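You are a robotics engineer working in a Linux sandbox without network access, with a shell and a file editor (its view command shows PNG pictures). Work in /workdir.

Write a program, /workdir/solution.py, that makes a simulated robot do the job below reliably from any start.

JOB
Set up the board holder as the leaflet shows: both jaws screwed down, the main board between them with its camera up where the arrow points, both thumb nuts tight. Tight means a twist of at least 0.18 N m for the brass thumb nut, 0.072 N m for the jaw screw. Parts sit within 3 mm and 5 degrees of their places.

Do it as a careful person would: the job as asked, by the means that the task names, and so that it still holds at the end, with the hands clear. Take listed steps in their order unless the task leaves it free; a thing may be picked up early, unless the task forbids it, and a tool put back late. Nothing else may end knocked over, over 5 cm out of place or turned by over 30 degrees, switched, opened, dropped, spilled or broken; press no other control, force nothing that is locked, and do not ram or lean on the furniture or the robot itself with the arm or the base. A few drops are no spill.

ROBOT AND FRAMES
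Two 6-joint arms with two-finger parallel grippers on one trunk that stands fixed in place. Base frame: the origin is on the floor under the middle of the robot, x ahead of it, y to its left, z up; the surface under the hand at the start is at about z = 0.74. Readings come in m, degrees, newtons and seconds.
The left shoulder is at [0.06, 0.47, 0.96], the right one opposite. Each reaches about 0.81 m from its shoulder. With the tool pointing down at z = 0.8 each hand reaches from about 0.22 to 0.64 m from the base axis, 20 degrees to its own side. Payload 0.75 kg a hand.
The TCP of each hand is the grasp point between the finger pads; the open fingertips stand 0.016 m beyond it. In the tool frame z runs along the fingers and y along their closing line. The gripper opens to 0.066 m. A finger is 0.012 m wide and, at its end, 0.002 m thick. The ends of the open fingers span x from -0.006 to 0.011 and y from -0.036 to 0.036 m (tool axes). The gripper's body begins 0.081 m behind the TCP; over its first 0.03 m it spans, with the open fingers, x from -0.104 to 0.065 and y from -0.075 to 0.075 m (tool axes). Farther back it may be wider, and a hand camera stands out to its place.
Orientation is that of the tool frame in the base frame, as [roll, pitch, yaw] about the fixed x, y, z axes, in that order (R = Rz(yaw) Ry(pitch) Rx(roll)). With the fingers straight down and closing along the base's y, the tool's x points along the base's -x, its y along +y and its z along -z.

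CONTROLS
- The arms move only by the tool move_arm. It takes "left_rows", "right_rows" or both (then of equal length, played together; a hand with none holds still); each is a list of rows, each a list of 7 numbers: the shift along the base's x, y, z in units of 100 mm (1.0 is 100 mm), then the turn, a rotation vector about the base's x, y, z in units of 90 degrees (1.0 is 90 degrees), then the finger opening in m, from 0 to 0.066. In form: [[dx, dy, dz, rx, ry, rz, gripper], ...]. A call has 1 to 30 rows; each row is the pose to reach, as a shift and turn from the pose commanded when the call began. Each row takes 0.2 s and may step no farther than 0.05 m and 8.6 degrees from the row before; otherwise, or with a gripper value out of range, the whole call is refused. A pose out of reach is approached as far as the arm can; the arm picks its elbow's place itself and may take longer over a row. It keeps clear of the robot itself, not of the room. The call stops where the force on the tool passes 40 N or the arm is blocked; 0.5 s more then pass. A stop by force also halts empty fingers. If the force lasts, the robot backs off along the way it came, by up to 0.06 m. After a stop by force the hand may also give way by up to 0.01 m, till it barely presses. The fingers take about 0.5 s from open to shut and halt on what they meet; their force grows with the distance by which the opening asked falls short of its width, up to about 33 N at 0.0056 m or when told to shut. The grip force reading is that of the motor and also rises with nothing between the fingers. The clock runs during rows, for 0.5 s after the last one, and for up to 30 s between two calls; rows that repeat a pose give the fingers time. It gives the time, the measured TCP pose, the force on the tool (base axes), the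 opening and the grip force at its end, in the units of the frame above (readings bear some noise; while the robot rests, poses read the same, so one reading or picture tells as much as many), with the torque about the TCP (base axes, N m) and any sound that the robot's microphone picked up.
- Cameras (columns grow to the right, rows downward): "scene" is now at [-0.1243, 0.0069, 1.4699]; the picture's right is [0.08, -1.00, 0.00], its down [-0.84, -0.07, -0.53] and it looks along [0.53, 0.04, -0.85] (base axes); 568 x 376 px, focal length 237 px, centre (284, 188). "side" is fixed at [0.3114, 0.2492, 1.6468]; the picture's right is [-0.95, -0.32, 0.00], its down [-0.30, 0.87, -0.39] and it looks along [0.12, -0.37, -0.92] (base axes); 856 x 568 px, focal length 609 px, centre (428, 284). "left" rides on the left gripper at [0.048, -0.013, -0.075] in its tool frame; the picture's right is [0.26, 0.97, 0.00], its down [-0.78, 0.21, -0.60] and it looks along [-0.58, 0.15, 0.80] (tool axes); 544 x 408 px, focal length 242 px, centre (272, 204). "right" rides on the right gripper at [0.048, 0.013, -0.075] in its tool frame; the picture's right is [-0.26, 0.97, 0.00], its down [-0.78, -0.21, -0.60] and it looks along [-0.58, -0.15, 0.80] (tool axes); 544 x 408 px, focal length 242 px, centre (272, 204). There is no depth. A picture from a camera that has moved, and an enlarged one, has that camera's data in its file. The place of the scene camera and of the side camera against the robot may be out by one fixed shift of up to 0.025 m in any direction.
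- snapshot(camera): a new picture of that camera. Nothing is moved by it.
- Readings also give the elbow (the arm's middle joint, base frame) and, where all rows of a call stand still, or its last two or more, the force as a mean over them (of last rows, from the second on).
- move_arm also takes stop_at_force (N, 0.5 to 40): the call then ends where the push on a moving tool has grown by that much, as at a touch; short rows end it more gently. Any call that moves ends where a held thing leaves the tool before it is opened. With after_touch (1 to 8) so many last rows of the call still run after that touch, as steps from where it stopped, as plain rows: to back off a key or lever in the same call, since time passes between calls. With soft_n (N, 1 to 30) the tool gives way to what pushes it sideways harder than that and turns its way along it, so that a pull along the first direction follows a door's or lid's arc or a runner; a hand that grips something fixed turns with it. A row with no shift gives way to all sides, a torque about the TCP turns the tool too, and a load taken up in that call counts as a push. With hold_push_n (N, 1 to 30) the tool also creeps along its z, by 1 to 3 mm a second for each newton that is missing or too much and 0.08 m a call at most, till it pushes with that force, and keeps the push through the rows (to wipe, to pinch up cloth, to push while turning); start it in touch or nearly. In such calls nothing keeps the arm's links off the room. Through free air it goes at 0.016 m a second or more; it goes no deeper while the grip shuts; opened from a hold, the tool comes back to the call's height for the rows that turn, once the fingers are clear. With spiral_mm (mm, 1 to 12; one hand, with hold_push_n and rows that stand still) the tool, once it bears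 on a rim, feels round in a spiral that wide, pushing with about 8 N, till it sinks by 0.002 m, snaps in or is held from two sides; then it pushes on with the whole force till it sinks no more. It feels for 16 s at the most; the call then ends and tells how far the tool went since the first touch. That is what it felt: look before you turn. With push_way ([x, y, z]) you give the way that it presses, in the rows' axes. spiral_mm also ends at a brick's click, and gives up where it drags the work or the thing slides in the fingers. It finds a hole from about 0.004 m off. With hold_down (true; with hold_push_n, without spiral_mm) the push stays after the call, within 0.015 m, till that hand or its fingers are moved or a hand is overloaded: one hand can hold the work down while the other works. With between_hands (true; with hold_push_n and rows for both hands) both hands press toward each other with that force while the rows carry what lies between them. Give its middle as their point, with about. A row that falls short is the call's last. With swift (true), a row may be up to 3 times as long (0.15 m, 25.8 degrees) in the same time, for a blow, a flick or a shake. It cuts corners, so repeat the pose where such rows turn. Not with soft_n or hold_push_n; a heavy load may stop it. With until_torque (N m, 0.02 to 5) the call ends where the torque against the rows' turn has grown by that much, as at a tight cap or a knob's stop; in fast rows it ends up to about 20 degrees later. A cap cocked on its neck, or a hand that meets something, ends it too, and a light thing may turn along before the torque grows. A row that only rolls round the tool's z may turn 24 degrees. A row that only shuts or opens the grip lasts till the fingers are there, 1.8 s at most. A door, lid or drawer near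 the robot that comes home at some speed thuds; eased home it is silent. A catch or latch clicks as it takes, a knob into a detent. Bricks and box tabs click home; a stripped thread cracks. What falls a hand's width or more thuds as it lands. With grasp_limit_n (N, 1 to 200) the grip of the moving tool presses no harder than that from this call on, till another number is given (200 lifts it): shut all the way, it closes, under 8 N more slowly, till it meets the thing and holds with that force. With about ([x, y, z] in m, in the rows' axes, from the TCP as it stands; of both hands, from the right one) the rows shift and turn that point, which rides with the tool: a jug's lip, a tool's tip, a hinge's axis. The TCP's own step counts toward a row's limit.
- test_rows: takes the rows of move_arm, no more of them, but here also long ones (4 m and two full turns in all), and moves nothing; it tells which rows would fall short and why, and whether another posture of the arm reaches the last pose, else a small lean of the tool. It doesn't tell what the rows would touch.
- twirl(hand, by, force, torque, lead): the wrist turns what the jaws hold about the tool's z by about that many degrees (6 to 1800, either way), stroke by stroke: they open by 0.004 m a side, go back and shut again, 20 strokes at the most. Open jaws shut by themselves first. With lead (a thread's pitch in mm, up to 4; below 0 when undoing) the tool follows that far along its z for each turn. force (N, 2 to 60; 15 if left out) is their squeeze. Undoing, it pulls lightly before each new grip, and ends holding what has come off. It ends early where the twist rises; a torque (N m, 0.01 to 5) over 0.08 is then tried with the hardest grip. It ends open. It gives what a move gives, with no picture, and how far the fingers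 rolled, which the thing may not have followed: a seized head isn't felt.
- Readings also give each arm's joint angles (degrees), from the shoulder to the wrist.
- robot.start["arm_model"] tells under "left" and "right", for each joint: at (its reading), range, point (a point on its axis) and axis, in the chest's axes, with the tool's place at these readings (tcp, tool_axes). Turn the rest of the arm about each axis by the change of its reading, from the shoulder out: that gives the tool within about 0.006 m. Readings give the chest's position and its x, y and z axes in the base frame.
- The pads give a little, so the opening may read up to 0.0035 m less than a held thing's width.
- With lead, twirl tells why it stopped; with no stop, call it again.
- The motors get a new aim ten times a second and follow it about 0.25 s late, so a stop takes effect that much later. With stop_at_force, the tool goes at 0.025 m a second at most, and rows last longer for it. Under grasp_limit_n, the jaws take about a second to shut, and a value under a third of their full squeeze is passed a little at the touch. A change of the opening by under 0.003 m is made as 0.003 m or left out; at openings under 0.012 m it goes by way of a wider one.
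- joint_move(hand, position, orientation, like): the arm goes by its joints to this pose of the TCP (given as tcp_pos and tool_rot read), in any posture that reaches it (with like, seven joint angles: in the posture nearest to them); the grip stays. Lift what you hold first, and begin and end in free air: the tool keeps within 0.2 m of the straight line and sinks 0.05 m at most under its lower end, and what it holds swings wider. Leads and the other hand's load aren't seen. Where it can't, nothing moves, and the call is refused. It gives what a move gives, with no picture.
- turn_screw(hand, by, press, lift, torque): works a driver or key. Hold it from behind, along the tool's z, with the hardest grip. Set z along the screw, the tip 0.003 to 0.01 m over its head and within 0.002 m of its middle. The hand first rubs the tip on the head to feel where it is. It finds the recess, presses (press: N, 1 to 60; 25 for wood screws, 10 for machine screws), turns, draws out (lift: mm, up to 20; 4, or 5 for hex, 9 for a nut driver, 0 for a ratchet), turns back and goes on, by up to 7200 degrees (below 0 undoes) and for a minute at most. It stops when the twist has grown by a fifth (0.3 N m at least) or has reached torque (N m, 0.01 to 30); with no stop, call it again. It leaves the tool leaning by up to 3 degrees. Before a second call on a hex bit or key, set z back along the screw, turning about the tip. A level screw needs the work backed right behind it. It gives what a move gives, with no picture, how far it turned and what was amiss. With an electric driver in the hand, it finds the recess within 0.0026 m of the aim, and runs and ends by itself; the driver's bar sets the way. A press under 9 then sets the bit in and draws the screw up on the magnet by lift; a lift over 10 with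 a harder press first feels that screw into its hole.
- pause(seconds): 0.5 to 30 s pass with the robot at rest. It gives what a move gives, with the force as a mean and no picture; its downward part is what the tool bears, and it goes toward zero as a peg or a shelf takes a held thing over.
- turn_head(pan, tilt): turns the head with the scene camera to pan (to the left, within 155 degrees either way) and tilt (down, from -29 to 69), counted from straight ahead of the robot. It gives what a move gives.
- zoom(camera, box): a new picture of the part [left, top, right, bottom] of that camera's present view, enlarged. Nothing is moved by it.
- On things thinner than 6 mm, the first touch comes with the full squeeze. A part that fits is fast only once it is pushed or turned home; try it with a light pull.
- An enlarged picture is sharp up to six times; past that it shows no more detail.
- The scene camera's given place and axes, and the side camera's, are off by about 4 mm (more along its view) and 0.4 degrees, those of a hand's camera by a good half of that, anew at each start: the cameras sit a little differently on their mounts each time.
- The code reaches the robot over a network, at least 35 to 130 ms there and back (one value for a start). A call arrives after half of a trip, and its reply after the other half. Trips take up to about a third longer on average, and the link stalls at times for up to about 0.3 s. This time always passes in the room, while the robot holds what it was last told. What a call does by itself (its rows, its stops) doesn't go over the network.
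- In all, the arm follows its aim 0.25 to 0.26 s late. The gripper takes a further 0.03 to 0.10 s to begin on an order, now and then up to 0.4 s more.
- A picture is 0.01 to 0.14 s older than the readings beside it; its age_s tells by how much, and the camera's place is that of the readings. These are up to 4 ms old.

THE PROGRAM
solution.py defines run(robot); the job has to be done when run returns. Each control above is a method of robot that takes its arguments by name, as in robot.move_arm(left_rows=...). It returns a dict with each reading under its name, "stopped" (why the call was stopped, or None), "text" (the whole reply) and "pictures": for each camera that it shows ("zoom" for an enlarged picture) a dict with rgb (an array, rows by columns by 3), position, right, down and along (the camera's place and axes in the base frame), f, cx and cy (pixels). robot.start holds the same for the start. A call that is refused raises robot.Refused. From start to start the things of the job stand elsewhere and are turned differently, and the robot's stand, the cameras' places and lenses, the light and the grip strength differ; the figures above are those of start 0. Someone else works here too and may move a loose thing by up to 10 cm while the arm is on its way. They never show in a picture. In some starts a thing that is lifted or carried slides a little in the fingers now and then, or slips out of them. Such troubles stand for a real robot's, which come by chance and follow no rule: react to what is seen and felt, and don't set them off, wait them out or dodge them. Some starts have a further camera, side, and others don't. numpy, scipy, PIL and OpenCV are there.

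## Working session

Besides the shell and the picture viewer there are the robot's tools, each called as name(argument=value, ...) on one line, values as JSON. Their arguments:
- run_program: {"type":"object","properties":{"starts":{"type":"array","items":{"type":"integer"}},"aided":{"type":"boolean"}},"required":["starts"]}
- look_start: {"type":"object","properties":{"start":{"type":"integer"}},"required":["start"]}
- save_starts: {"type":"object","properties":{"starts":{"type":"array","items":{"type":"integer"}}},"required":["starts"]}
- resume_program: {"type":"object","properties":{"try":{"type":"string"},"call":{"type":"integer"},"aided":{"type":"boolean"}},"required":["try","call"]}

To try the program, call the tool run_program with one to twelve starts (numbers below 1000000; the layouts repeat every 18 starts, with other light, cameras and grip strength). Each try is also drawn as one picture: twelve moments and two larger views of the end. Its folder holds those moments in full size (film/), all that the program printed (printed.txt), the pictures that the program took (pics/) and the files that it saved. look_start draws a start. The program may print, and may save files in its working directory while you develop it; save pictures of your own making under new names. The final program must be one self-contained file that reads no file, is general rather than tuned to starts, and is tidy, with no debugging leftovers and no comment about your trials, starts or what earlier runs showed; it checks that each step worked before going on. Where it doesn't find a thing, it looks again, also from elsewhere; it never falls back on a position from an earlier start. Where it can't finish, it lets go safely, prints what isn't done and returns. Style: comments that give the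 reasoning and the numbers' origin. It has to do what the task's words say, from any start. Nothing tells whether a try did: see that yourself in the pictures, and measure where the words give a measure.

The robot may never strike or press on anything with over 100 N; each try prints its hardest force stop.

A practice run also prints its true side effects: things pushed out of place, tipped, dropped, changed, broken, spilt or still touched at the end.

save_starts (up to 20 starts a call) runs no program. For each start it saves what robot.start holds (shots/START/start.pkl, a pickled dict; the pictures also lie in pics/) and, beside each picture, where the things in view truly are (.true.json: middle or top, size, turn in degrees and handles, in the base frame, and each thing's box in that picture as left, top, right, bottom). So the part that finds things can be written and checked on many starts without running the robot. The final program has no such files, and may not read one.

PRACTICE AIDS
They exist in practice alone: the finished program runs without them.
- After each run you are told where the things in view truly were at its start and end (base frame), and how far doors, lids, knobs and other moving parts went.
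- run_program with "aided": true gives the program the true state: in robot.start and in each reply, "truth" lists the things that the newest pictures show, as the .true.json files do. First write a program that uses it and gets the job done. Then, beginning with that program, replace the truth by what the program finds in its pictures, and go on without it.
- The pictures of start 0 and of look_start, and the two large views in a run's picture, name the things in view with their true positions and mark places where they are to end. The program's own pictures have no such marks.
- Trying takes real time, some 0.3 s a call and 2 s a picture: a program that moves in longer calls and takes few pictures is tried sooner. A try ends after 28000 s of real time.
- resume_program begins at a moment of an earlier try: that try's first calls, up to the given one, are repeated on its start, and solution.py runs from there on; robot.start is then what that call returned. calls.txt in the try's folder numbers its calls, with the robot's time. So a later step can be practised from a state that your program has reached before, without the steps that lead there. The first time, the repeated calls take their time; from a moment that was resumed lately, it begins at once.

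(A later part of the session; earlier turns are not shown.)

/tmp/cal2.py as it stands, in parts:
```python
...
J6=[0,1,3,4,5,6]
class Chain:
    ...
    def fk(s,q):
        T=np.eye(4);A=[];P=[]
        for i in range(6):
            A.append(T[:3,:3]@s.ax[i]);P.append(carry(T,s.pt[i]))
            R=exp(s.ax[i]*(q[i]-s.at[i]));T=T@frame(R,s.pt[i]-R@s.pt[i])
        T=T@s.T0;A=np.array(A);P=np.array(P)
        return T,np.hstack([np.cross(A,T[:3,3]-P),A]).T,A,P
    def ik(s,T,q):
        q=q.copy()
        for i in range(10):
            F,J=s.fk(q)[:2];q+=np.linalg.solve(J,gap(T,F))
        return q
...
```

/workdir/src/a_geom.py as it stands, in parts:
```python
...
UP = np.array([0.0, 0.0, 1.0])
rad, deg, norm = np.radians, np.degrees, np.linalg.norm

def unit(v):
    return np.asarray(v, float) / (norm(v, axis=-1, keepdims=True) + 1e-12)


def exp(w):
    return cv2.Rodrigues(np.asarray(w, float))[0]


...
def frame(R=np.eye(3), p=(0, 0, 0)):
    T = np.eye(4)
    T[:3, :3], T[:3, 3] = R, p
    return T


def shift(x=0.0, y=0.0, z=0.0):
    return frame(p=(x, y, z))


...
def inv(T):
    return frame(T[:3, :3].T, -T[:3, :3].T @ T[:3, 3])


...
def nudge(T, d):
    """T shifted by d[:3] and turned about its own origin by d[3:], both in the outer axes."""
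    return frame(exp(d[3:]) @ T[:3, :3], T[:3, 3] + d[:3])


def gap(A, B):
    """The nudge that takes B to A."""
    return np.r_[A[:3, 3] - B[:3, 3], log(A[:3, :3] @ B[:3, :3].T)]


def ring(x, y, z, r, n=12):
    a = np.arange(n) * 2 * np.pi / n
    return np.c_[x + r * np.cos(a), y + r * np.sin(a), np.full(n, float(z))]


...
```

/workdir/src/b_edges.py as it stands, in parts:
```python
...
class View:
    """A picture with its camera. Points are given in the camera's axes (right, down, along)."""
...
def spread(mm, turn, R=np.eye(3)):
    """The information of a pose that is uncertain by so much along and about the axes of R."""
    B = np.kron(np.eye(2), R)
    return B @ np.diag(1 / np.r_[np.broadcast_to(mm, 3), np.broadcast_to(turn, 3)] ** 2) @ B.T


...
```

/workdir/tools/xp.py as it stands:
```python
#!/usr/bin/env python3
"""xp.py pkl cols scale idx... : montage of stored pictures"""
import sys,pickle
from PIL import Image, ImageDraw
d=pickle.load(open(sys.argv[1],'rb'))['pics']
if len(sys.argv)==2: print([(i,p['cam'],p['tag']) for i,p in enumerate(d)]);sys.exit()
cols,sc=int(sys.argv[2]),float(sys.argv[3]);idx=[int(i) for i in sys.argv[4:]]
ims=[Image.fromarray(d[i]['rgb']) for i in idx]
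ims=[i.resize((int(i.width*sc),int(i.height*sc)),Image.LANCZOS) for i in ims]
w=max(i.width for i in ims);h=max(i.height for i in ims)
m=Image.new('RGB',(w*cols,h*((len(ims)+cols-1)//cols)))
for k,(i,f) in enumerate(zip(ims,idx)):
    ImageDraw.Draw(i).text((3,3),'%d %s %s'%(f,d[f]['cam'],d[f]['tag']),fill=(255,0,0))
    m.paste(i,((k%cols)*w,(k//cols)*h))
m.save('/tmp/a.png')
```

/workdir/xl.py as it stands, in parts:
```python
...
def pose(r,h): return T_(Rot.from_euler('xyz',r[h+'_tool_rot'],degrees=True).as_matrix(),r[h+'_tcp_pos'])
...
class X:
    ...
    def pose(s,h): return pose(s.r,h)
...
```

```bash
cd /workdir; cat > /tmp/sag.py <<'E'
exec(open('/tmp/cal2.py').read().split("if __name__")[0])
def tool(r,h): return frame(Rotation.from_euler('xyz',r[h+'_tool_rot'],degrees=True).as_matrix(),np.array(r[h+'_tcp_pos'])*1000)
for st in(10,28,46):
    D=pickle.load(open(f'/workdir/runs/010_start{st}/x.pkl','rb'))
    for h in('left','right'):
        c=Chain(D['start']['arm_model'][h],np.array(D['start']['chest position']))
        prev=None;X=[];Y=[];T0=tool(D['start'],h);fix=inv(frame(T0[:3,:3]))
        for hh,C,r in D['log']:
            if hh!=h: continue
            C=C.copy();C[:3,3]*=1000;q=c.ik(tool(r,h),rad(np.array(r[h+'_joint angles']))[J6]);qc=c.ik(C,q)
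            if prev is not None:
                T,J,A,P=c.fk(q)
                ms=[(0.5*(P[1]+P[2]),.8,1),(0.5*(P[2]+P[4]),.7,2),(P[4]+0.45*(T[:3,3]-P[4]),0.9,4)]
                tau=np.array([sum(np.cross(p-P[j],-UP*m*9.81)@A[j] for p,m,k in ms if k>=j or k==4)/1000 for j in range(6)])
                back=nudge(C,0.03*gap(prev,C));sg=np.sign(qc-c.ik(back,qc))
                Jc=np.linalg.inv(J)
                X.append((tau,sg,np.abs(q-pq)>rad(4),Jc));Y.append(qc-q)
            prev=C;pq=q
        Y=np.array(Y);A=[];b=[];w=[]
        for (tau,sg,ok,Jc),y in zip(X,Y):
            M=np.c_[np.diag(tau)[:,1:5],np.diag(sg),Jc*np.r_[[rad(1)]*0,1,1,1,rad(1),rad(1),rad(1)]*57.3]
            A.append(M[ok]);b.append(deg(y[ok]));w+=list(np.arange(6)[ok])
        A=np.vstack(A);b=np.concatenate(b);w=np.array(w);x=np.linalg.solve(A.T@A+1e-3*np.eye(16),A.T@b);r=b-A@x
        print(st,h,'sag',x[:4],'play',x[4:10],'off',x[10:],'res',np.array([r[w==j].std() for j in range(6)]))
        print('    tau mean',np.mean([k[0] for k in X],0),np.std([k[0] for k in X],0))
E
python3 /tmp/sag.py; python3 -c "
import pickle;d=pickle.load(open('/workdir/shots/3/start.pkl','rb'));print(d['arm_model']['left'])"
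```

```text
10 left sag [-0.06 -0.41 -5.25 -0.73] play [-0.12  0.91  0.81 -0.12  0.3   0.13] off [-4.85  1.97 -6.34  1.25 -0.09 -0.48] res [0.15 0.54 0.84 0.35 0.76 0.27]
    tau mean [ 0.    8.07  3.47 -0.01 -0.02  0.  ] [0.   1.06 0.12 0.06 0.05 0.  ]
10 right sag [-0.36  0.37  0.29  2.61] play [0.02 0.91 0.4  0.23 0.42 0.26] off [  2.43   6.7  -11.57  -0.69  -0.49   0.29] res [0.15 0.49 0.61 0.39 0.77 0.27]
    tau mean [ 0.    7.51  3.31 -0.01 -0.01  0.  ] [0.   0.63 0.15 0.06 0.06 0.  ]
28 left sag [-0.07 -0.45 -4.08 -1.2 ] play [-0.13  1.03  0.99  0.03  0.39  0.06] off [-5.24  2.76 -8.21  1.34  0.22 -0.35] res [0.21 0.43 0.76 0.44 0.75 0.31]
    tau mean [ 0.    8.07  3.47 -0.01 -0.02  0.  ] [0.   1.06 0.12 0.06 0.05 0.  ]
28 right sag [-0.26  0.1   1.29  2.98] play [0.03 0.91 0.46 0.28 0.45 0.27] off [-0.29  3.66 -9.58 -0.85 -0.38  0.4 ] res [0.17 0.48 0.64 0.43 0.73 0.31]
    tau mean [ 0.    7.52  3.31 -0.01 -0.01  0.  ] [0.   0.63 0.15 0.06 0.06 0.  ]
46 left sag [-0.09 -0.49 -3.71 -0.18] play [-0.16  1.02  0.84  0.02  0.38  0.08] off [ -6.37   2.99 -10.04   1.54   0.25  -0.42] res [0.17 0.52 0.84 0.4  0.79 0.31]
    tau mean [ 0.    8.07  3.47 -0.01 -0.02 -0.  ] [0.   1.06 0.12 0.06 0.05 0.  ]
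46 right sag [-0.3  -0.05  0.07  1.68] play [-0.01  0.98  0.59  0.27  0.42  0.2 ] off [ -2.65  -0.6  -14.39  -1.44   0.33   0.31] res [0.15 0.52 0.56 0.38 0.64 0.35]
    tau mean [ 0.    7.53  3.32 -0.01 -0.01  0.  ] [0.   0.63 0.15 0.06 0.06 0.  ]
{'at': [37.24, 11.74, 0.0, 82.8, 0.0, 86.37, 37.05], 'range': [[-175.0, 175.0], [-104.0, 70.0], [0.0, 0.0], [2.0, 178.0], [-175.0, 175.0], [-105.0, 126.0], [-175.0, 175.0]], 'point': [[0.06, 0.47, -0.0481], [0.06, 0.47, 0.0], [0.06, 0.47, 0.0], [0.155, 0.3978, 0.2816], [0.3137, 0.2771, 0.2658], [0.3931, 0.2168, 0.2579], [0.3918, 0.2178, 0.1531]], 'axis': [[0.0, 0.0, -1.0], [0.6052, 0.7961, 0.0], [0.0, 0.0, 0.0], [0.6052, 0.7961, 0.0], [-0.7936, 0.6033, 0.0792], [0.6052, 0.7961, -0.0001], [0.0127, -0.0096, 0.9999]], 'slides': [False, False, False, False, False, False, False], 'tcp': [0.3906, 0.2187, 0.0581], 'tool_axes': [[-0.9999, 0.0024, 0.012], [0.0025, 1.0, 0.0096], [-0.0119, 0.0096, -0.9999]]}
```

```bash
cd /workdir; rm -f /tmp/a.png; python3 tools/xp.py runs/005_start6/x.pkl | tr -d "'" | fold -w 220
```

```text
[(0, left, jaw), (1, left, jawz), (2, left, jaw), (3, left, jawz), (4, left, jaw), (5, left, jawz), (6, left, jaw), (7, left, jawz), (8, left, block), (9, left, blockz), (10, left, block), (11, left, blockz), (12, left, 
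block), (13, left, blockz), (14, left, board), (15, left, boardz), (16, left, board), (17, left, boardz), (18, left, board), (19, left, boardz), (20, left, base), (21, left, basez), (22, left, base), (23, left, basez), (
24, left, base), (25, left, basez), (26, left, base), (27, left, basez), (28, left, base), (29, left, basez), (30, left, base), (31, left, basez), (32, left, fing), (33, left, fingz), (34, left, fing), (35, left, fingz),
 (36, left, fing), (37, left, fingz), (38, left, fing), (39, left, fingz), (40, left, fing), (41, left, fingz), (42, left, fing), (43, left, fingz), (44, side, prof), (45, side, prof), (46, right, nut), (47, right, nutz)
, (48, right, nut), (49, right, nutz), (50, right, base), (51, right, basez), (52, right, base), (53, right, basez), (54, right, base), (55, right, basez), (56, right, base), (57, right, basez), (58, right, fing), (59, r
ight, fingz), (60, right, fing), (61, right, fingz), (62, right, fing), (63, right, fingz), (64, right, fing), (65, right, fingz), (66, right, fing), (67, right, fingz), (68, right, fing), (69, right, fingz)]
```

```bash
cd /workdir; cat > src/d_arm.py <<'E'
# ----------------------------------------------------------------------------------------------
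# An arm: where its hand truly is, and how to get it somewhere in spite of the joints' friction
# ----------------------------------------------------------------------------------------------

JOINTS = [0, 1, 3, 4, 5, 6]   # of the seven readings, the third belongs to no joint
OPEN = 66.0


def posture(heading, lean):
    """Tool axes for fingers that lean from straight down toward the heading and close across it."""
    return exp(UP * heading) @ exp([0, -lean, 0]) @ np.diag([-1.0, 1.0, -1.0])


def between(A, B, mm=30.0, degrees=7.0):
    """Poses along the straight way from A to B, without A."""
    d = gap(B, A)
    n = int(np.ceil(max(norm(d[:3]) / mm, deg(norm(d[3:])) / degrees, 1e-6)))
    return [nudge(A, d * (k + 1) / n) for k in range(n)]


class Arm:
    """The readings come from the motors and miss the true hand by some mm and degrees. A Kalman
    filter learns that from each picture of the holder. Its state: six joint offsets, the shoulder's
    mounting, the hand's mounting, and a remainder that holds only near the present posture."""

    PRIOR = np.r_[rad([2.0] * 6), 10, 10, 3, rad([0.7, 0.7, 1.5]), [2.0] * 3, rad([0.4] * 3),
                  0.5, 0.5, 0.8, rad([0.15] * 3)]

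    def __init__(self, robot, side):
        self.robot, self.side, self.sign = robot, side, 1 if side == "left" else -1
        model, chest = robot.start["arm_model"][side], np.array(robot.start["chest position"])
        self.zero = rad(np.array(model["at"])[JOINTS])
        self.limits = rad(np.array(model["range"])[JOINTS])
        self.points = (np.array(model["point"])[JOINTS] + chest) * 1000
        self.axes = unit(np.array(model["axis"])[JOINTS])
        self.end = frame(Rotation.from_matrix(np.array(model["tool_axes"]).T).as_matrix(),
                         (np.array(model["tcp"]) + chest) * 1000)
        self.shoulder = self.points[1]
        self.x, self.P = np.zeros(24), np.diag(self.PRIOR ** 2)
        # A joint stands still while its aim moves within this half width; lag is where the aim is.
        self.play, self.lag = rad([0.1, 0.9, 0.3, 0.12, 0.15, 0.12]), np.zeros(6)
        self.grip, self.held, self.q = OPEN, None, None
        self.read(robot.start)
        self.eye = inv(self.told) @ View(robot.start["pictures"][side]).told   # camera in the tool

    def chain(self, q):
        T, axes, points = np.eye(4), [], []
        for axis, point, angle in zip(self.axes, self.points, q - self.zero):
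            axes.append(T[:3, :3] @ axis)
            points.append(T[:3, :3] @ point + T[:3, 3])
            R = exp(axis * angle)
            T = T @ frame(R, point - R @ point)
        T = T @ self.end
        return T, np.c_[np.cross(axes, T[:3, 3] - points), axes].T

    def truly(self, q):
        T, J = self.chain(q + self.x[:6])
        mount = nudge(shift(*self.shoulder), self.x[6:12]) @ shift(*-self.shoulder)
        return nudge(mount @ T @ nudge(np.eye(4), self.x[12:18]), self.x[18:]), J

    @staticmethod
    def solve(forward, T, q):
        for _ in range(25):
            F, J = forward(q)
            miss = gap(T, F)
            if norm(miss[:3]) < 0.02 and norm(miss[3:]) < 1e-4:
                return q, True
            step = np.linalg.solve(J, miss)
            q = q + step * min(1, 0.4 / np.abs(step).max())
        return q, False

    def joints(self, T, near=None):
        """The joint angles that truly put the hand at T, or None."""
        q, ok = self.solve(self.truly, T, self.q if near is None else near)
        return q if ok and (q > self.limits[:, 0] + 0.03).all() and (q < self.limits[:, 1] - 0.03).all() else None

    def read(self, reply):
        side = self.side
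        self.told = frame(Rotation.from_euler("xyz", reply[side + "_tool_rot"], degrees=True).as_matrix(),
                          np.array(reply[side + "_tcp_pos"]) * 1000)
        self.width, self.squeeze = reply[side + "_gripper_width"] * 1000, reply[side + "_grasp_force"]
        self.torque = np.array(reply[side + "_wrist_torque"])
        # The pose is read more finely than the angles are, so the angles are taken from it.
        q, _ = self.solve(self.chain, self.told, rad(np.array(reply[side + "_joint angles"])[JOINTS]))
        if self.q is not None:
            keep = np.exp(-deg(norm(q - self.q)) / 40)
            self.x[18:] *= keep
            self.P[18:] *= keep
            self.P[:, 18:] *= keep
            self.P[18:, 18:] += np.diag(self.PRIOR[18:] ** 2) * (1 - keep ** 2)
        self.q, self.pose = q, self.truly(q)[0]

    def sensitivity(self, point):
        """How the state moves and turns the hand, told about a point."""
        T, J = self.truly(self.q)
        H = np.hstack([J, about(self.shoulder, T[:3, 3]), np.kron(np.eye(2), T[:3, :3]), np.eye(6)])
        return about(T[:3, 3], point) @ H

    def learn(self, seen, place):
        """Takes in the fit of a thing whose place is known."""
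        x0 = self.x.copy()
        for _ in range(2):
            camera = self.truly(self.q)[0] @ self.eye
            turn = np.kron(np.eye(2), camera[:3, :3])
            noise = turn @ np.linalg.inv(seen.info + spread(30, 0.5)) @ turn.T
            H = self.sensitivity(place[:3, 3])
            gain = self.P @ H.T @ np.linalg.inv(H @ self.P @ H.T + noise)
            self.x = x0 + gain @ (gap(place, camera @ seen.pose) + H @ (self.x - x0))
        self.P = self.P - gain @ H @ self.P
        self.pose = self.truly(self.q)[0]

    def play_rows(self, angles, grip=None, **options):
        """One call through these joint angles. Each joint's aim is first taken across its play."""
        grip = self.grip if grip is None else grip
        q0, lag0 = self.q, self.lag
        aim, q, lag, rows = self.chain(q0 + lag0)[0], q0, lag0, []
        for to in angles:
            moves = np.abs(to - q) > rad(0.025)
            q, lag = np.where(moves, to, q), np.where(moves, np.sign(to - q) * self.play, lag)
            d = gap(self.chain(q + lag)[0], aim)
            rows.append([*(d[:3] / 100), *(d[3:] / (np.pi / 2)), grip / 1000])
        reply = self.robot.move_arm(**{self.side + "_rows": np.array(rows).tolist()}, **options)
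        self.grip = grip
        self.read(reply)
        self.lag = np.clip(lag + q - self.q, -self.play, self.play) if len(angles) == 1 else lag
        moved = self.q - q0
        if len(angles) == 1:
            self.lag = np.where(np.abs(moved) > rad(0.12), np.sign(moved) * self.play, self.lag)
        return reply

    def follow(self, poses, grip=None, **options):
        angles, q = [], self.q
        for T in poses:
            q = self.joints(T, q)
            if q is None:
                raise Trouble("a pose is out of the %s arm's reach" % self.side)
            angles.append(q)
        for k in range(0, len(angles), 30):
            reply = self.play_rows(angles[k:k + 30], grip, **options)
            if reply["stopped"]:
                break
        return reply

    def go(self, *stations, grip=None, **options):
        poses = [self.pose]
        for T in stations:
            poses += between(poses[-1], T)
        return self.follow(poses[1:], grip, **options)
E
python3 - <<'E'
s=open('/workdir/src/a_geom.py').read()
s=s.replace('''def ring(x''','''def about(a, b):
    """Turns a small nudge told about the point a into the same one told about b."""
    M = np.eye(6)
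    M[:3, 3:] = np.cross(np.eye(3), b - a).T
    return M


def ring(x''')
s=s.replace('''def unit(v):''','''class Trouble(Exception):
    """A step went wrong."""


def unit(v):''')
open('/workdir/src/a_geom.py','w').write(s)
E
cat > solution.py <<'E'
exec(open('/workdir/dev.py').read())
def run(robot):
    L,R=Arm(robot,'left'),Arm(robot,'right');rng=np.random.default_rng(0);pics=[];log_=[]
    # profile pictures of the right gripper by the left camera
    R.go(frame(posture(0,0),(360,-120,900)))
    def look(tag):
        r=robot.snapshot(camera='left');p=r['pictures']['left'];pics.append(dict(p,cam='left',tag=tag,L=L.pose,R=R.pose,eye=L.eye))
    L.go(frame(posture(rad(-90),rad(55)),(360,150,960)));look('side')
    R.go(frame(posture(rad(90),0),(360,-120,900)));look('back')
    R.go(frame(posture(rad(0),0),(360,-120,900)),frame(posture(rad(-90),0),(360,-120,900)));look('front')
    R.go(frame(posture(rad(0),0),(360,-120,900)),grip=10.);R.go(R.pose);look('side')
    R.go(frame(posture(rad(10),0),(300,-400,1000)))
    for T0 in(frame(posture(rad(-50),rad(5)),(400,100,850)),frame(posture(rad(-50),rad(35)),(500,-40,850))):
        L.go(T0);E=[]
        for i in range(12):
            T=nudge(T0,np.r_[rng.uniform(-15,15,3),rad(rng.uniform(-3,3,3))]);e=[]
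            for k in range(4):
                q0=L.q;lag0=L.lag;qd=L.joints(T)
                L.go(T);e.append(gap(L.pose,T)*[1,1,1,57.3,57.3,57.3]);log_.append((k,q0,lag0,qd,L.q))
            E.append(e)
        print(np.sqrt((np.array(E)**2).mean(0)))
    pickle.dump(dict(pics=pics,log=log_),open('x.pkl','wb'))
E
```

```text
(no output)
```

run_program(starts=[3])

```text
start 3: the program ran to its end; ended at 112 s after 109 calls; force stops 0; side effects: none; picture: runs/011_start3/film.png
truly, at the start (base frame, m): blue holder jaw middle [0.68, 0.22, 0.748], turned -173.0 degrees; blue holder jaw middle [0.567, -0.173, 0.748], turned 8.0 degrees; green main board middle [0.34, 0.035, 0.742], turned -87.0 degrees; jaw screw middle [0.47, 0.255, 0.755], turned -90.0 degrees; jaw screw middle [0.47, 0.219, 0.755], turned -90.0 degrees; brass thumb nut middle [0.384, -0.058, 0.746], turned 87.0 degrees; brass thumb nut middle [0.331, -0.143, 0.746], turned -77.0 degrees; stubby screwdriver middle [0.359, 0.159, 0.756], turned -71.0 degrees
truly, at the end (base frame, m): blue holder jaw middle [0.68, 0.22, 0.748], turned -173.0 degrees; blue holder jaw middle [0.567, -0.173, 0.748], turned 8.0 degrees; green main board middle [0.34, 0.035, 0.742], turned -87.0 degrees; brass thumb nut middle [0.384, -0.058, 0.746], turned 87.0 degrees; brass thumb nut middle [0.331, -0.143, 0.746], turned -77.0 degrees; leaflet middle [0.758, -0.103, 0.873], turned -93.0 degrees; stubby screwdriver middle [0.359, 0.159, 0.756], turned -71.0 degrees; yellow screwdriver middle [0.418, -0.685, 0.81], turned 137.0 degrees
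[[1.66 1.04 1.85 0.22 0.26 0.32]
 [1.03 0.61 0.94 0.14 0.17 0.22]
 [1.04 0.87 4.28 0.34 0.33 0.19]
 [0.91 1.24 4.39 0.47 0.43 0.23]]
[[1.11 1.95 1.86 0.31 0.21 0.34]
 [0.99 1.66 1.13 0.2  0.19 0.22]
 [0.83 1.12 1.28 0.19 0.22 0.27]
 [1.27 1.01 8.46 0.57 0.52 0.28]]
```

```bash
cd /workdir; rm -f /tmp/a.png; python3 tools/xp.py runs/011_start3/x.pkl 2 1.2 0 1 2 3; python3 - <<'E'
import pickle,numpy as np
np.set_printoptions(precision=2,suppress=True,linewidth=200,floatmode='fixed',sign=' ')
L=pickle.load(open('runs/011_start3/x.pkl','rb'))['log']
D=np.degrees
for k,q0,lag,qd,q in L[:40]: print(k,'want',D(qd-q0),'lag',D(lag),'got',D(q-q0))
E
```

```text
0 want [-1.23  2.16 -1.62  4.51 -2.23 -0.07] lag [ 0.10  0.90 -0.30 -0.12  0.15  0.12] got [-1.15  2.19 -1.76  4.32 -2.00  0.14]
1 want [-0.08 -0.04  0.14  0.19 -0.22 -0.20] lag [-0.10  0.90 -0.30  0.12 -0.15  0.12] got [ 0.02  0.13 -0.13  0.35 -0.09 -0.07]
2 want [-0.10 -0.16  0.26 -0.15 -0.13 -0.13] lag [-0.10  0.90 -0.30  0.12 -0.15 -0.12] got [-0.04 -1.88  0.45 -0.18  0.03 -0.13]
3 want [-0.07  1.71 -0.19  0.03 -0.16  0.00] lag [-0.10 -0.90  0.30 -0.12 -0.15 -0.12] got [-0.09  1.74  0.01  0.12 -0.34 -0.18]
0 want [ 0.36 -0.78 -2.29 -4.12  7.06 -3.09] lag [-0.07  0.90 -0.30  0.03 -0.15 -0.12] got [ 0.00 -0.71 -2.54 -3.61  7.16 -3.37]
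1 want [ 0.36 -0.07  0.24 -0.50 -0.11  0.28] lag [ 0.10 -0.90 -0.30 -0.12  0.15 -0.12] got [ 0.40 -0.12 -0.01 -0.76  0.05  0.13]
2 want [-0.04  0.05  0.25  0.26 -0.15  0.16] lag [ 0.10 -0.90  0.30 -0.12 -0.15  0.12] got [-0.06  0.20  0.23  0.29 -0.10  0.02]
3 want [ 0.02 -0.15  0.02 -0.03 -0.05  0.14] lag [-0.08  0.90  0.30  0.12 -0.15  0.12] got [-0.01 -0.03  0.17 -0.13 -0.06  0.44]
0 want [-0.20  1.29 -3.66  3.63 -0.98  1.38] lag [-0.07 -0.90  0.30 -0.12 -0.14  0.12] got [-0.25  1.12 -3.22  3.53 -1.16  0.96]
1 want [ 0.05  0.17 -0.43  0.10  0.17  0.42] lag [-0.10  0.90 -0.30  0.12 -0.15  0.12] got [ 0.01  0.25 -0.41  0.28 -0.06  0.57]
2 want [ 0.04 -0.09 -0.02 -0.18  0.23 -0.16] lag [ 0.10  0.90 -0.30  0.12  0.15  0.12] got [ 0.12 -0.05 -0.30 -0.47  0.42  0.25]
3 want [-0.07 -0.04  0.28  0.29 -0.19 -0.41] lag [ 0.03 -0.90 -0.30 -0.12  0.15  0.12] got [ 0.08 -0.13  0.27  0.05 -0.32 -0.36]
0 want [ 0.62 -2.37  8.96 -0.40 -7.43  1.27] lag [-0.10 -0.90  0.30  0.12 -0.15 -0.12] got [ 0.57 -2.39  8.64  0.02 -6.91  0.80]
1 want [ 0.05  0.02  0.32 -0.42 -0.52  0.46] lag [ 0.10 -0.90  0.30 -0.12 -0.15  0.12] got [ 0.17 -0.18  0.69 -0.63 -0.96  0.88]
2 want [-0.12  0.20 -0.37  0.21  0.44 -0.42] lag [ 0.10 -0.90  0.30 -0.12 -0.15  0.12] got [-0.03  0.24 -0.10  0.27  0.29 -0.58]
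3 want [-0.09 -0.04 -0.27 -0.07  0.16  0.16] lag [-0.10  0.90 -0.30  0.12  0.15 -0.12] got [-0.16  0.10 -0.42 -0.14  0.31  0.13]
0 want [ 0.72  1.11 -8.44 -3.94 11.02  2.49] lag [-0.10 -0.90 -0.30 -0.12  0.15  0.12] got [ 0.71  1.07 -8.22 -3.92 10.73  2.64]
1 want [ 0.01  0.04 -0.23 -0.02  0.30 -0.15] lag [ 0.10  0.90 -0.30 -0.12  0.15  0.12] got [-0.00  0.10 -0.26  0.01  0.36 -0.41]
2 want [ 0.01 -0.05  0.04 -0.03 -0.06  0.27] lag [ 0.10  0.85 -0.30 -0.12  0.15 -0.12] got [ 0.00  0.12 -0.53 -0.01  0.51  0.30]
3 want [ 0.01 -0.18  0.57 -0.02 -0.57 -0.03] lag [ 0.10  0.90 -0.30 -0.12  0.15  0.12] got [ 0.03 -1.96  0.84 -0.04 -0.99 -0.23]
0 want [-0.41  2.97  3.02  0.54 -5.88 -2.37] lag [ 0.07 -0.90  0.30 -0.08 -0.15 -0.12] got [-0.37  2.96  3.16  0.87 -5.61 -2.30]
1 want [-0.04  0.01 -0.14 -0.33 -0.27 -0.07] lag [-0.10  0.90  0.30  0.12 -0.15 -0.12] got [-0.02  0.06  0.00 -0.42 -0.39 -0.01]
2 want [-0.02 -0.06 -0.14  0.09  0.12 -0.06] lag [-0.10  0.84 -0.30 -0.12 -0.15 -0.12] got [-0.01 -0.20  0.06  0.03 -0.06 -0.23]
3 want [-0.01  0.15 -0.20  0.06  0.18  0.17] lag [-0.09 -0.90 -0.30  0.12  0.15 -0.12] got [ 0.01  0.35 -0.38 -0.04  0.33  0.23]
0 want [-1.41 -5.77  5.16  2.19 -0.93 -2.28] lag [-0.10  0.90 -0.30  0.12  0.15  0.12] got [-1.39 -5.83  4.75  2.10 -0.89 -1.92]
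1 want [-0.02  0.06  0.41  0.09 -0.04 -0.36] lag [-0.10 -0.90  0.30  0.12 -0.15 -0.12] got [-0.08  0.20  0.58  0.32 -0.25 -0.35]
2 want [ 0.06 -0.14 -0.17 -0.24  0.21 -0.00] lag [-0.02  0.90  0.30  0.12 -0.15 -0.12] got [ 0.01 -0.09 -0.24 -0.45  0.39 -0.06]
3 want [ 0.05 -0.05  0.06  0.21 -0.18  0.06] lag [ 0.10 -0.90 -0.30 -0.12  0.15 -0.06] got [ 0.03 -0.29  0.19  0.49 -0.36 -0.02]
0 want [ 2.64  4.77 -4.78 -4.93  1.32  6.47] lag [ 0.10 -0.90  0.30  0.12 -0.15  0.12] got [ 2.84  4.46 -3.69 -4.97  0.59  6.31]
1 want [-0.20  0.31 -1.09  0.04  0.72  0.16] lag [ 0.10  0.90 -0.30 -0.12  0.15  0.12] got [-0.35  0.61 -1.71 -0.11  1.31  0.34]
2 want [ 0.14 -0.31  0.62  0.14 -0.59 -0.18] lag [-0.10  0.90 -0.30  0.12  0.15  0.12] got [ 0.08 -0.00  0.01  0.12 -0.11 -0.17]
3 want [ 0.06 -0.30  0.61  0.02 -0.48 -0.01] lag [ 0.10 -0.90  0.30  0.12 -0.15 -0.12] got [ 0.02 -0.48  0.61  0.01 -0.44 -0.17]
0 want [-2.19 -4.73  6.25  6.87 -1.54 -8.43] lag [ 0.10 -0.90  0.30  0.11 -0.15 -0.12] got [-2.09 -4.80  6.25  6.73 -2.01 -7.96]
1 want [-0.10  0.07 -0.01  0.14  0.47 -0.46] lag [-0.10 -0.90  0.30  0.12 -0.15 -0.12] got [-0.08 -0.12  0.48  0.44  0.33 -0.90]
2 want [-0.02  0.19 -0.49 -0.31  0.14  0.44] lag [-0.10  0.90  0.30  0.12  0.15 -0.12] got [-0.08  0.46 -0.52 -0.21  0.53  0.26]
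3 want [ 0.06 -0.27  0.02 -0.09 -0.38  0.18] lag [-0.02  0.90 -0.30 -0.12  0.15  0.12] got [-0.02 -0.51 -0.01 -0.21 -0.84  0.66]
0 want [ 3.15  4.55 -5.50 -6.06  1.39  5.23] lag [ 0.10 -0.90 -0.29 -0.12 -0.15  0.12] got [ 3.16  4.42 -4.64 -5.82  0.86  4.43]
1 want [-0.01  0.13 -0.86 -0.24  0.52  0.81] lag [ 0.10  0.90 -0.30 -0.12  0.15  0.12] got [-0.01  0.40 -1.33 -0.39  0.84  0.96]
2 want [-0.00 -0.27  0.47  0.15 -0.31 -0.15] lag [ 0.10  0.90 -0.30 -0.12  0.15  0.12] got [-0.00  0.02 -0.12  0.00  0.10 -0.01]
3 want [-0.00 -0.29  0.59  0.14 -0.41 -0.14] lag [ 0.10 -0.90  0.30  0.12 -0.15 -0.12] got [ 0.01 -0.42  0.54  0.00 -0.32  0.02]
```

View /tmp/a.png

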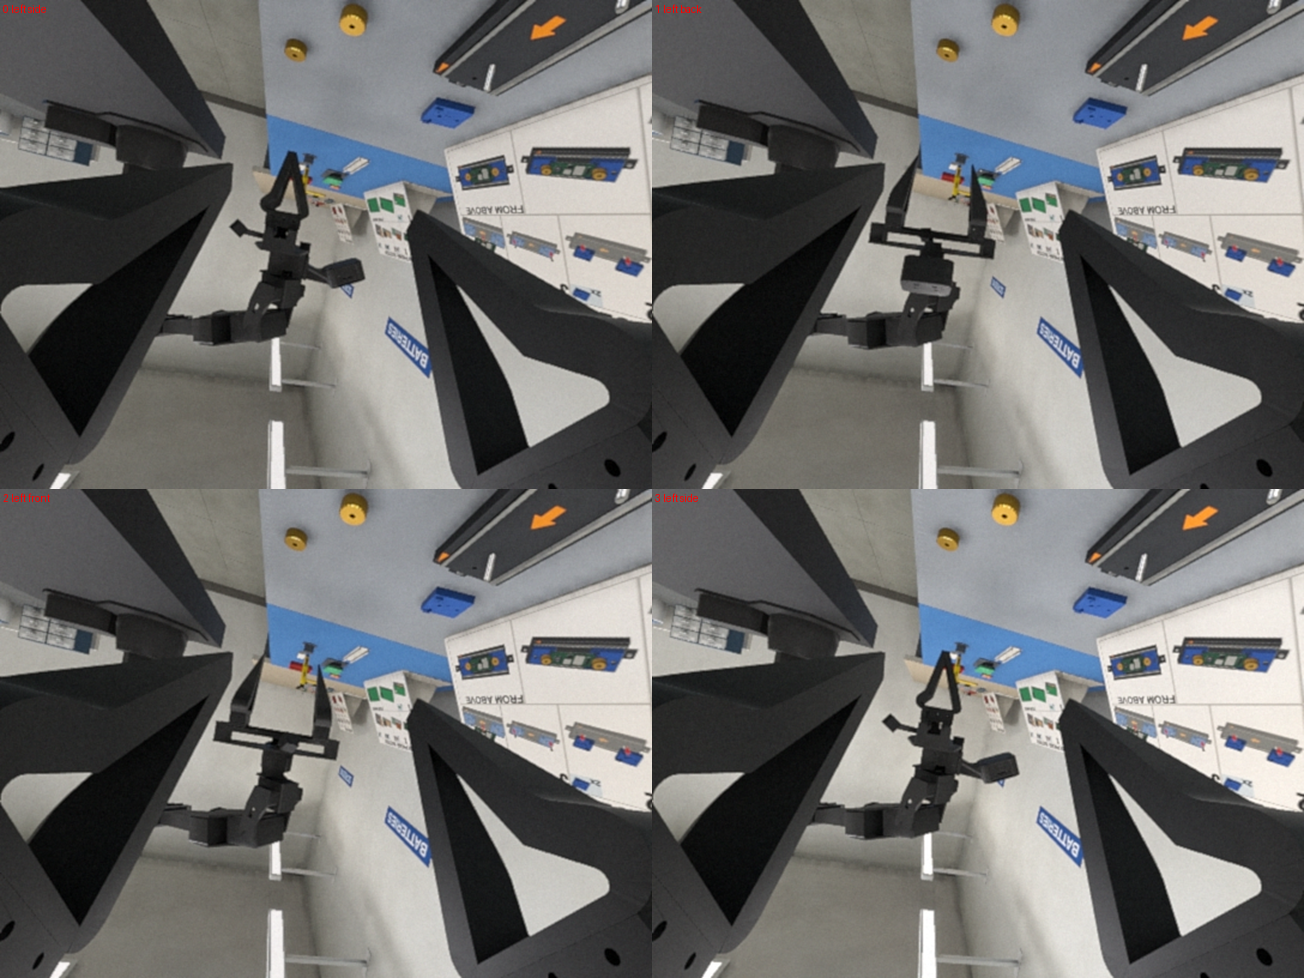

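```bash
cd /workdir; cat > solution.py <<'E'
exec(open('/workdir/dev.py').read())
def run(robot):
    L,R=Arm(robot,'left'),Arm(robot,'right');out={}
    R.go(frame(posture(rad(10),0),(300,-400,1000)))
    def raw(d,hold=1):
        t=time.time()
        L.read(robot.move_arm(left_rows=[[*(d[:3]/100),*(d[3:]/(np.pi/2)),0.066]]*hold))
    for n,T0 in enumerate((frame(posture(rad(-50),rad(30)),(500,-40,820)),)):
        for name,hold in(('a',1),('b',4)):
            L.go(nudge(T0,np.r_[0,0,40,0,0,0]));L.go(T0);t0=time.time();c0=robot.pause(seconds=.5)['clock']
            for j in range(5):
                rec=[];q0=L.q.copy();qc=q0.copy()
                seq=[1]*6+[-1]*10+[1]*8 if j!=1 else [1]*10
                for s in seq:
                    dq=np.zeros(6);dq[j]=s*rad([0.06,0.06,0.15,0.15,0.15][j]);qc=qc+dq
                    raw(gap(L.chain(L.q+dq)[0],L.chain(L.q)[0]),hold);rec.append(np.r_[deg(qc-q0)[j],deg(L.q-q0),L.told[:3,3]])
                out[n,name,j]=np.array(rec)
            print(time.time()-t0,robot.pause(seconds=.5)['clock']-c0)
    pickle.dump(out,open('x.pkl','wb'))
E
```

```text
(no output)
```

run_program(starts=[3])

```text
start 3: the program ran to its end; ended at 259 s after 221 calls; force stops 0; side effects: none; picture: runs/012_start3/film.png
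truly, at the start (base frame, m): blue holder jaw middle [0.68, 0.22, 0.748], turned -173.0 degrees; blue holder jaw middle [0.567, -0.173, 0.748], turned 8.0 degrees; green main board middle [0.34, 0.035, 0.742], turned -87.0 degrees; jaw screw middle [0.47, 0.255, 0.755], turned -90.0 degrees; jaw screw middle [0.47, 0.219, 0.755], turned -90.0 degrees; brass thumb nut middle [0.384, -0.058, 0.746], turned 87.0 degrees; brass thumb nut middle [0.331, -0.143, 0.746], turned -77.0 degrees; stubby screwdriver middle [0.359, 0.159, 0.756], turned -71.0 degrees
truly, at the end (base frame, m): blue holder jaw middle [0.68, 0.22, 0.748], turned -173.0 degrees; blue holder jaw middle [0.567, -0.173, 0.748], turned 8.0 degrees; green main board middle [0.34, 0.035, 0.742], turned -87.0 degrees; jaw screw middle [0.47, 0.255, 0.755], turned -90.0 degrees; jaw screw middle [0.47, 0.219, 0.755], turned -90.0 degrees; brass thumb nut middle [0.384, -0.058, 0.746], turned 87.0 degrees; brass thumb nut middle [0.331, -0.143, 0.746], turned -77.0 degrees; stubby screwdriver middle [0.359, 0.159, 0.756], turned -71.0 degrees; leaflet middle [0.758, -0.103, 0.873], turned -93.0 degrees; yellow screwdriver middle [0.418, -0.685, 0.81], turned 137.0 degrees
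42.06492781639099 92.4
71.2931215763092 154.9
```

```bash
cd /workdir; python3 - <<'E'
import pickle,numpy as np
np.set_printoptions(precision=2,suppress=True,linewidth=250,floatmode='fixed',sign=' ')
O=pickle.load(open('runs/012_start3/x.pkl','rb'))
for k,r in O.items():
    j=k[2];print(k,'others sd',r[:,1:7].std(0));print(' cmd',r[:,0]);print(' got',r[:,1+j])
E
```

```text
(0, 'a', 0) others sd [ 0.16  0.07  0.33  0.10  0.22  0.19]
 cmd [ 0.06  0.12  0.18  0.24  0.30  0.36  0.30  0.24  0.18  0.12  0.06  0.00 -0.06 -0.12 -0.18 -0.24 -0.18 -0.12 -0.06  0.00  0.06  0.12  0.18  0.24]
 got [ 0.06  0.22  0.22  0.36  0.48  0.51  0.53  0.54  0.52  0.52  0.53  0.41  0.40  0.28  0.27  0.16  0.15  0.13  0.15  0.15  0.15  0.19  0.21  0.40]
(0, 'a', 1) others sd [ 0.02  0.03  0.04  0.09  0.12  0.07]
 cmd [ 0.06  0.12  0.18  0.24  0.30  0.36  0.42  0.48  0.54  0.60]
 got [ 0.09  0.03  0.03  0.01  0.02  0.03  0.04  0.05  0.12  0.10]
(0, 'a', 2) others sd [ 0.05  0.08  0.50  0.24  0.22  0.26]
 cmd [ 0.15  0.30  0.45  0.60  0.75  0.90  0.75  0.60  0.45  0.30  0.15  0.00 -0.15 -0.30 -0.45 -0.60 -0.45 -0.30 -0.15  0.00  0.15  0.30  0.45  0.60]
 got [-0.04 -0.07  0.77  0.65  0.59  0.89  0.98  0.84  0.27  0.16  0.13 -0.16 -0.05 -0.13 -0.60 -0.77 -0.67 -0.54 -0.54 -0.15 -0.10  0.03  0.04 -0.09]
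(0, 'a', 3) others sd [ 0.01  0.05  0.17  0.33  0.16  0.20]
 cmd [ 0.15  0.30  0.45  0.60  0.75  0.90  0.75  0.60  0.45  0.30  0.15 -0.00 -0.15 -0.30 -0.45 -0.60 -0.45 -0.30 -0.15 -0.00  0.15  0.30  0.45  0.60]
 got [-0.17 -0.01  0.15  0.29  0.44  0.36  0.35  0.52  0.51 -0.07 -0.01 -0.01 -0.17 -0.17 -0.17 -0.61 -0.59 -0.76  0.05 -0.03  0.07  0.07  0.21  0.21]
(0, 'a', 4) others sd [ 0.02  0.05  0.27  0.11  0.43  0.16]
 cmd [ 0.15  0.30  0.45  0.60  0.75  0.90  0.75  0.60  0.45  0.30  0.15  0.00 -0.15 -0.30 -0.45 -0.60 -0.45 -0.30 -0.15  0.00  0.15  0.30  0.45  0.60]
 got [ 0.01 -0.00  0.31  0.43  0.38  0.98  0.98  0.86  0.87  1.08  1.13  0.30  0.26  0.37  0.02  0.01 -0.01 -0.02 -0.17 -0.32 -0.28  0.67  0.37  0.41]
(0, 'b', 0) others sd [ 0.13  0.13  0.16  0.21  0.17  0.21]
 cmd [ 0.06  0.12  0.18  0.24  0.30  0.36  0.30  0.24  0.18  0.12  0.06  0.00 -0.06 -0.12 -0.18 -0.24 -0.18 -0.12 -0.06  0.00  0.06  0.12  0.18  0.24]
 got [ 0.01  0.02  0.03  0.15  0.25  0.35  0.36  0.36  0.36  0.33  0.34  0.24  0.23  0.09  0.08  0.05  0.07  0.05  0.06  0.08  0.08  0.09  0.26  0.27]
(0, 'b', 1) others sd [ 0.03  0.05  0.13  0.13  0.17  0.12]
 cmd [ 0.06  0.12  0.18  0.24  0.30  0.36  0.42  0.48  0.54  0.60]
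 got [ 0.01  0.02 -0.03 -0.03 -0.03 -0.00  0.09  0.00  0.11  0.10]
(0, 'b', 2) others sd [ 0.01  0.11  0.49  0.10  0.26  0.18]
 cmd [ 0.15  0.30  0.45  0.60  0.75  0.90  0.75  0.60  0.45  0.30  0.15  0.00 -0.15 -0.30 -0.45 -0.60 -0.45 -0.30 -0.15  0.00  0.15  0.30  0.45  0.60]
 got [-0.20 -0.20 -0.07 -0.28 -0.18  0.72  0.80  0.57  0.42 -0.02 -0.24 -0.27 -0.36 -0.73 -0.68 -1.26 -0.88 -0.78 -0.49 -0.46 -0.65 -0.66 -0.25 -0.18]
(0, 'b', 3) others sd [ 0.02  0.07  0.14  0.39  0.18  0.18]
 cmd [ 0.15  0.30  0.45  0.60  0.75  0.90  0.75  0.60  0.45  0.30  0.15 -0.00 -0.15 -0.30 -0.45 -0.60 -0.45 -0.30 -0.15 -0.00  0.15  0.30  0.45  0.60]
 got [ 0.00  0.25  0.40  0.45  0.68  0.58  0.73  0.72  0.72  0.29  0.29  0.29 -0.22 -0.23 -0.23 -0.39 -0.17 -0.17 -0.18 -0.18  0.04  0.70  0.70  0.70]
(0, 'b', 4) others sd [ 0.02  0.03  0.11  0.13  0.31  0.12]
 cmd [ 0.15  0.30  0.45  0.60  0.75  0.90  0.75  0.60  0.45  0.30  0.15  0.00 -0.15 -0.30 -0.45 -0.60 -0.45 -0.30 -0.15  0.00  0.15  0.30  0.45  0.60]
 got [-0.01 -0.07 -0.12  0.26  0.27  0.27  0.27  0.27  0.30  0.35 -0.14 -0.14 -0.11 -0.58 -0.55 -0.49 -0.37 -0.53 -0.49  0.06 -0.09 -0.03  0.21  0.23]
```

```bash
cd /workdir; cat > solution.py <<'E'
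exec(open('/workdir/dev.py').read())
def run(robot):
    L,R=Arm(robot,'left'),Arm(robot,'right');out={}
    R.go(frame(posture(rad(10),0),(300,-400,1000)))
    def jm(q):
        T=L.chain(q)[0];like=np.insert(deg(q),2,0)
        r=robot.joint_move(hand='left',position=(T[:3,3]/1000).tolist(),orientation=Rotation.from_matrix(T[:3,:3]).as_euler('xyz',degrees=True).tolist(),like=like.tolist());L.read(r);return r
    for n,T0 in enumerate((frame(posture(rad(-50),rad(30)),(500,-40,820)),)):
        L.go(nudge(T0,np.r_[0,0,40,0,0,0]));L.go(T0);t0=time.time();c0=robot.pause(seconds=.5)['clock'];qc=L.joints(T0);jm(qc)
        for j in range(6):
            rec=[];q0=L.q.copy();qc0=qc.copy()
            seq=[1]*8+[-1]*12+[1]*8
            for s in seq:
                dq=np.zeros(6);dq[j]=s*rad([0.06,0.25,0.15,0.1,0.1,0.1][j]);qc=qc+dq
                r=jm(qc);rec.append(np.r_[deg(qc-qc0)[j],deg(L.q-q0),L.told[:3,3]])
            out[n,'j',j]=np.array(rec);print(deg(qc-L.q))
        print(time.time()-t0,robot.pause(seconds=.5)['clock']-c0,r['text'][:200])
    # near the holder
    for z in(800,790,780,775):
        try: jm(L.joints(frame(posture(rad(-50),rad(30)),(536,25,z))));print(z,L.pose[:3,3])
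        except robot.Refused as e: print(z,e)
    pickle.dump(out,open('x.pkl','wb'))
E
```

```text
(no output)
```

run_program(starts=[3])

```text
start 3: the program ran to its end; ended at 157 s after 178 calls; force stops 0; side effects: none; picture: runs/013_start3/film.png
truly, at the start (base frame, m): blue holder jaw middle [0.68, 0.22, 0.748], turned -173.0 degrees; blue holder jaw middle [0.567, -0.173, 0.748], turned 8.0 degrees; green main board middle [0.34, 0.035, 0.742], turned -87.0 degrees; jaw screw middle [0.47, 0.255, 0.755], turned -90.0 degrees; jaw screw middle [0.47, 0.219, 0.755], turned -90.0 degrees; brass thumb nut middle [0.384, -0.058, 0.746], turned 87.0 degrees; brass thumb nut middle [0.331, -0.143, 0.746], turned -77.0 degrees; stubby screwdriver middle [0.359, 0.159, 0.756], turned -71.0 degrees
truly, at the end (base frame, m): blue holder jaw middle [0.68, 0.22, 0.748], turned -173.0 degrees; blue holder jaw middle [0.567, -0.173, 0.748], turned 8.0 degrees; green main board middle [0.34, 0.035, 0.742], turned -87.0 degrees; jaw screw middle [0.47, 0.255, 0.755], turned -90.0 degrees; jaw screw middle [0.47, 0.219, 0.755], turned -90.0 degrees; brass thumb nut middle [0.384, -0.058, 0.746], turned 87.0 degrees; brass thumb nut middle [0.331, -0.143, 0.746], turned -77.0 degrees; stubby screwdriver middle [0.359, 0.159, 0.756], turned -71.0 degrees; leaflet middle [0.758, -0.103, 0.873], turned -93.0 degrees; yellow screwdriver middle [0.418, -0.685, 0.81], turned 137.0 degrees
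[ 0.14 -0.89 -0.5   0.16 -0.01 -0.46]
[ 0.05 -0.6  -0.41  0.06 -0.49  0.17]
[ 0.01 -0.92 -0.37  0.16  0.1   0.15]
[ 0.   -0.96 -0.54 -0.23 -0.11  0.26]
[-0.01 -1.1  -0.33  0.04  0.23 -0.12]
[-0.01 -1.08 -0.28  0.06 -0.34  0.26]
68.2133116722107 145.6 clock: 152.4
left_tcp_pos: [0.4893, -0.0334, 0.7887]
left_tool_rot: [-179.5, 26.3, 130.2]
left_ft_force: [0.2, -0.2, 1.5]
left_wrist_torque: [0.12, 0.15, 0.01]
left_gripper_width: 0.066
left_grasp_for
800 [534.7  35.5 771.7]
790 [532.1  30.4 771.6]
780 [534.4  28.4 773.1]
775 [534.1  28.5 769. ]
```

```bash
cd /workdir; python3 - <<'E'
import pickle,numpy as np
np.set_printoptions(precision=2,suppress=True,linewidth=250,floatmode='fixed',sign=' ')
O=pickle.load(open('runs/013_start3/x.pkl','rb'))
for k,r in O.items():
    j=k[2];print(k,'others sd',r[:,1:7].std(0));print(' cmd',r[:,0]);print(' got',r[:,1+j])
E
```

```text
(0, 'j', 0) others sd [ 0.18  0.06  0.22  0.13  0.16  0.24]
 cmd [ 0.06  0.12  0.18  0.24  0.30  0.36  0.42  0.48  0.42  0.36  0.30  0.24  0.18  0.12  0.06  0.00 -0.06 -0.12 -0.18 -0.24 -0.18 -0.12 -0.06  0.00  0.06  0.12  0.18  0.24]
 got [-0.00 -0.02  0.06  0.16  0.19  0.27  0.39  0.43  0.43  0.44  0.46  0.44  0.43  0.38  0.35  0.26  0.14  0.14  0.01  0.02  0.01  0.01 -0.04 -0.05 -0.02  0.02  0.10  0.17]
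(0, 'j', 1) others sd [ 0.02  0.48  0.22  0.13  0.28  0.21]
 cmd [ 0.25  0.50  0.75  1.00  1.25  1.50  1.75  2.00  1.75  1.50  1.25  1.00  0.75  0.50  0.25  0.00 -0.25 -0.50 -0.75 -1.00 -0.75 -0.50 -0.25  0.00  0.25  0.50  0.75  1.00]
 got [ 0.03  0.04  0.13  0.35  1.04  1.14  1.21  1.43  1.47  1.53  1.59  1.53  1.50  1.49  1.48  1.47  1.34  1.28  0.88  0.85  0.77  0.71  0.63  0.63  0.66  0.64  0.65  0.71]
(0, 'j', 2) others sd [ 0.02  0.15  0.56  0.08  0.27  0.06]
 cmd [ 0.15  0.30  0.45  0.60  0.75  0.90  1.05  1.20  1.05  0.90  0.75  0.60  0.45  0.30  0.15  0.00 -0.15 -0.30 -0.45 -0.60 -0.45 -0.30 -0.15  0.00  0.15  0.30  0.45  0.60]
 got [ 0.04  0.07  0.61  0.72  0.84  0.84  0.88  1.01  1.06  0.91  0.61  0.79  0.72  0.61  0.18  0.28 -0.25 -0.40 -0.44 -0.74 -0.78 -0.71 -0.56 -0.01  0.49  0.36  0.40  0.56]
(0, 'j', 3) others sd [ 0.02  0.05  0.08  0.29  0.13  0.23]
 cmd [ 0.10  0.20  0.30  0.40  0.50  0.60  0.70  0.80  0.70  0.60  0.50  0.40  0.30  0.20  0.10 -0.00 -0.10 -0.20 -0.30 -0.40 -0.30 -0.20 -0.10 -0.00  0.10  0.20  0.30  0.40]
 got [ 0.07  0.23  0.46  0.45  0.45  0.40  0.56  0.55  0.55  0.55  0.55  0.55  0.54  0.61  0.03  0.04  0.04  0.03 -0.07 -0.07 -0.07 -0.07 -0.08 -0.08 -0.08 -0.08 -0.08  0.80]
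(0, 'j', 4) others sd [ 0.01  0.04  0.17  0.16  0.31  0.19]
 cmd [ 0.10  0.20  0.30  0.40  0.50  0.60  0.70  0.80  0.70  0.60  0.50  0.40  0.30  0.20  0.10  0.00 -0.10 -0.20 -0.30 -0.40 -0.30 -0.20 -0.10  0.00  0.10  0.20  0.30  0.40]
 got [ 0.01  0.01  0.40  0.43  0.48  0.53  0.26  0.44  0.39  0.40  0.41  0.53  0.59  0.51  0.79  0.24  0.23  0.25 -0.04 -0.42 -0.39 -0.44 -0.01 -0.03 -0.06  0.11  0.07  0.06]
(0, 'j', 5) others sd [ 0.02  0.02  0.09  0.11  0.16  0.16]
 cmd [ 0.10  0.20  0.30  0.40  0.50  0.60  0.70  0.80  0.70  0.60  0.50  0.40  0.30  0.20  0.10  0.00 -0.10 -0.20 -0.30 -0.40 -0.30 -0.20 -0.10  0.00  0.10  0.20  0.30  0.40]
 got [-0.12 -0.13 -0.13  0.19  0.19  0.20  0.20  0.20  0.19  0.20  0.20  0.34  0.33  0.34  0.34 -0.06 -0.06 -0.06 -0.06 -0.05 -0.05 -0.06 -0.06 -0.06 -0.06  0.04  0.02  0.02]
```

```bash
cd /workdir; rm -f /tmp/a.png; python3 tools/xp.py runs/005_start6/x.pkl 3 0.9 47 49 9 11 13 3
```

```text
(no output)
```

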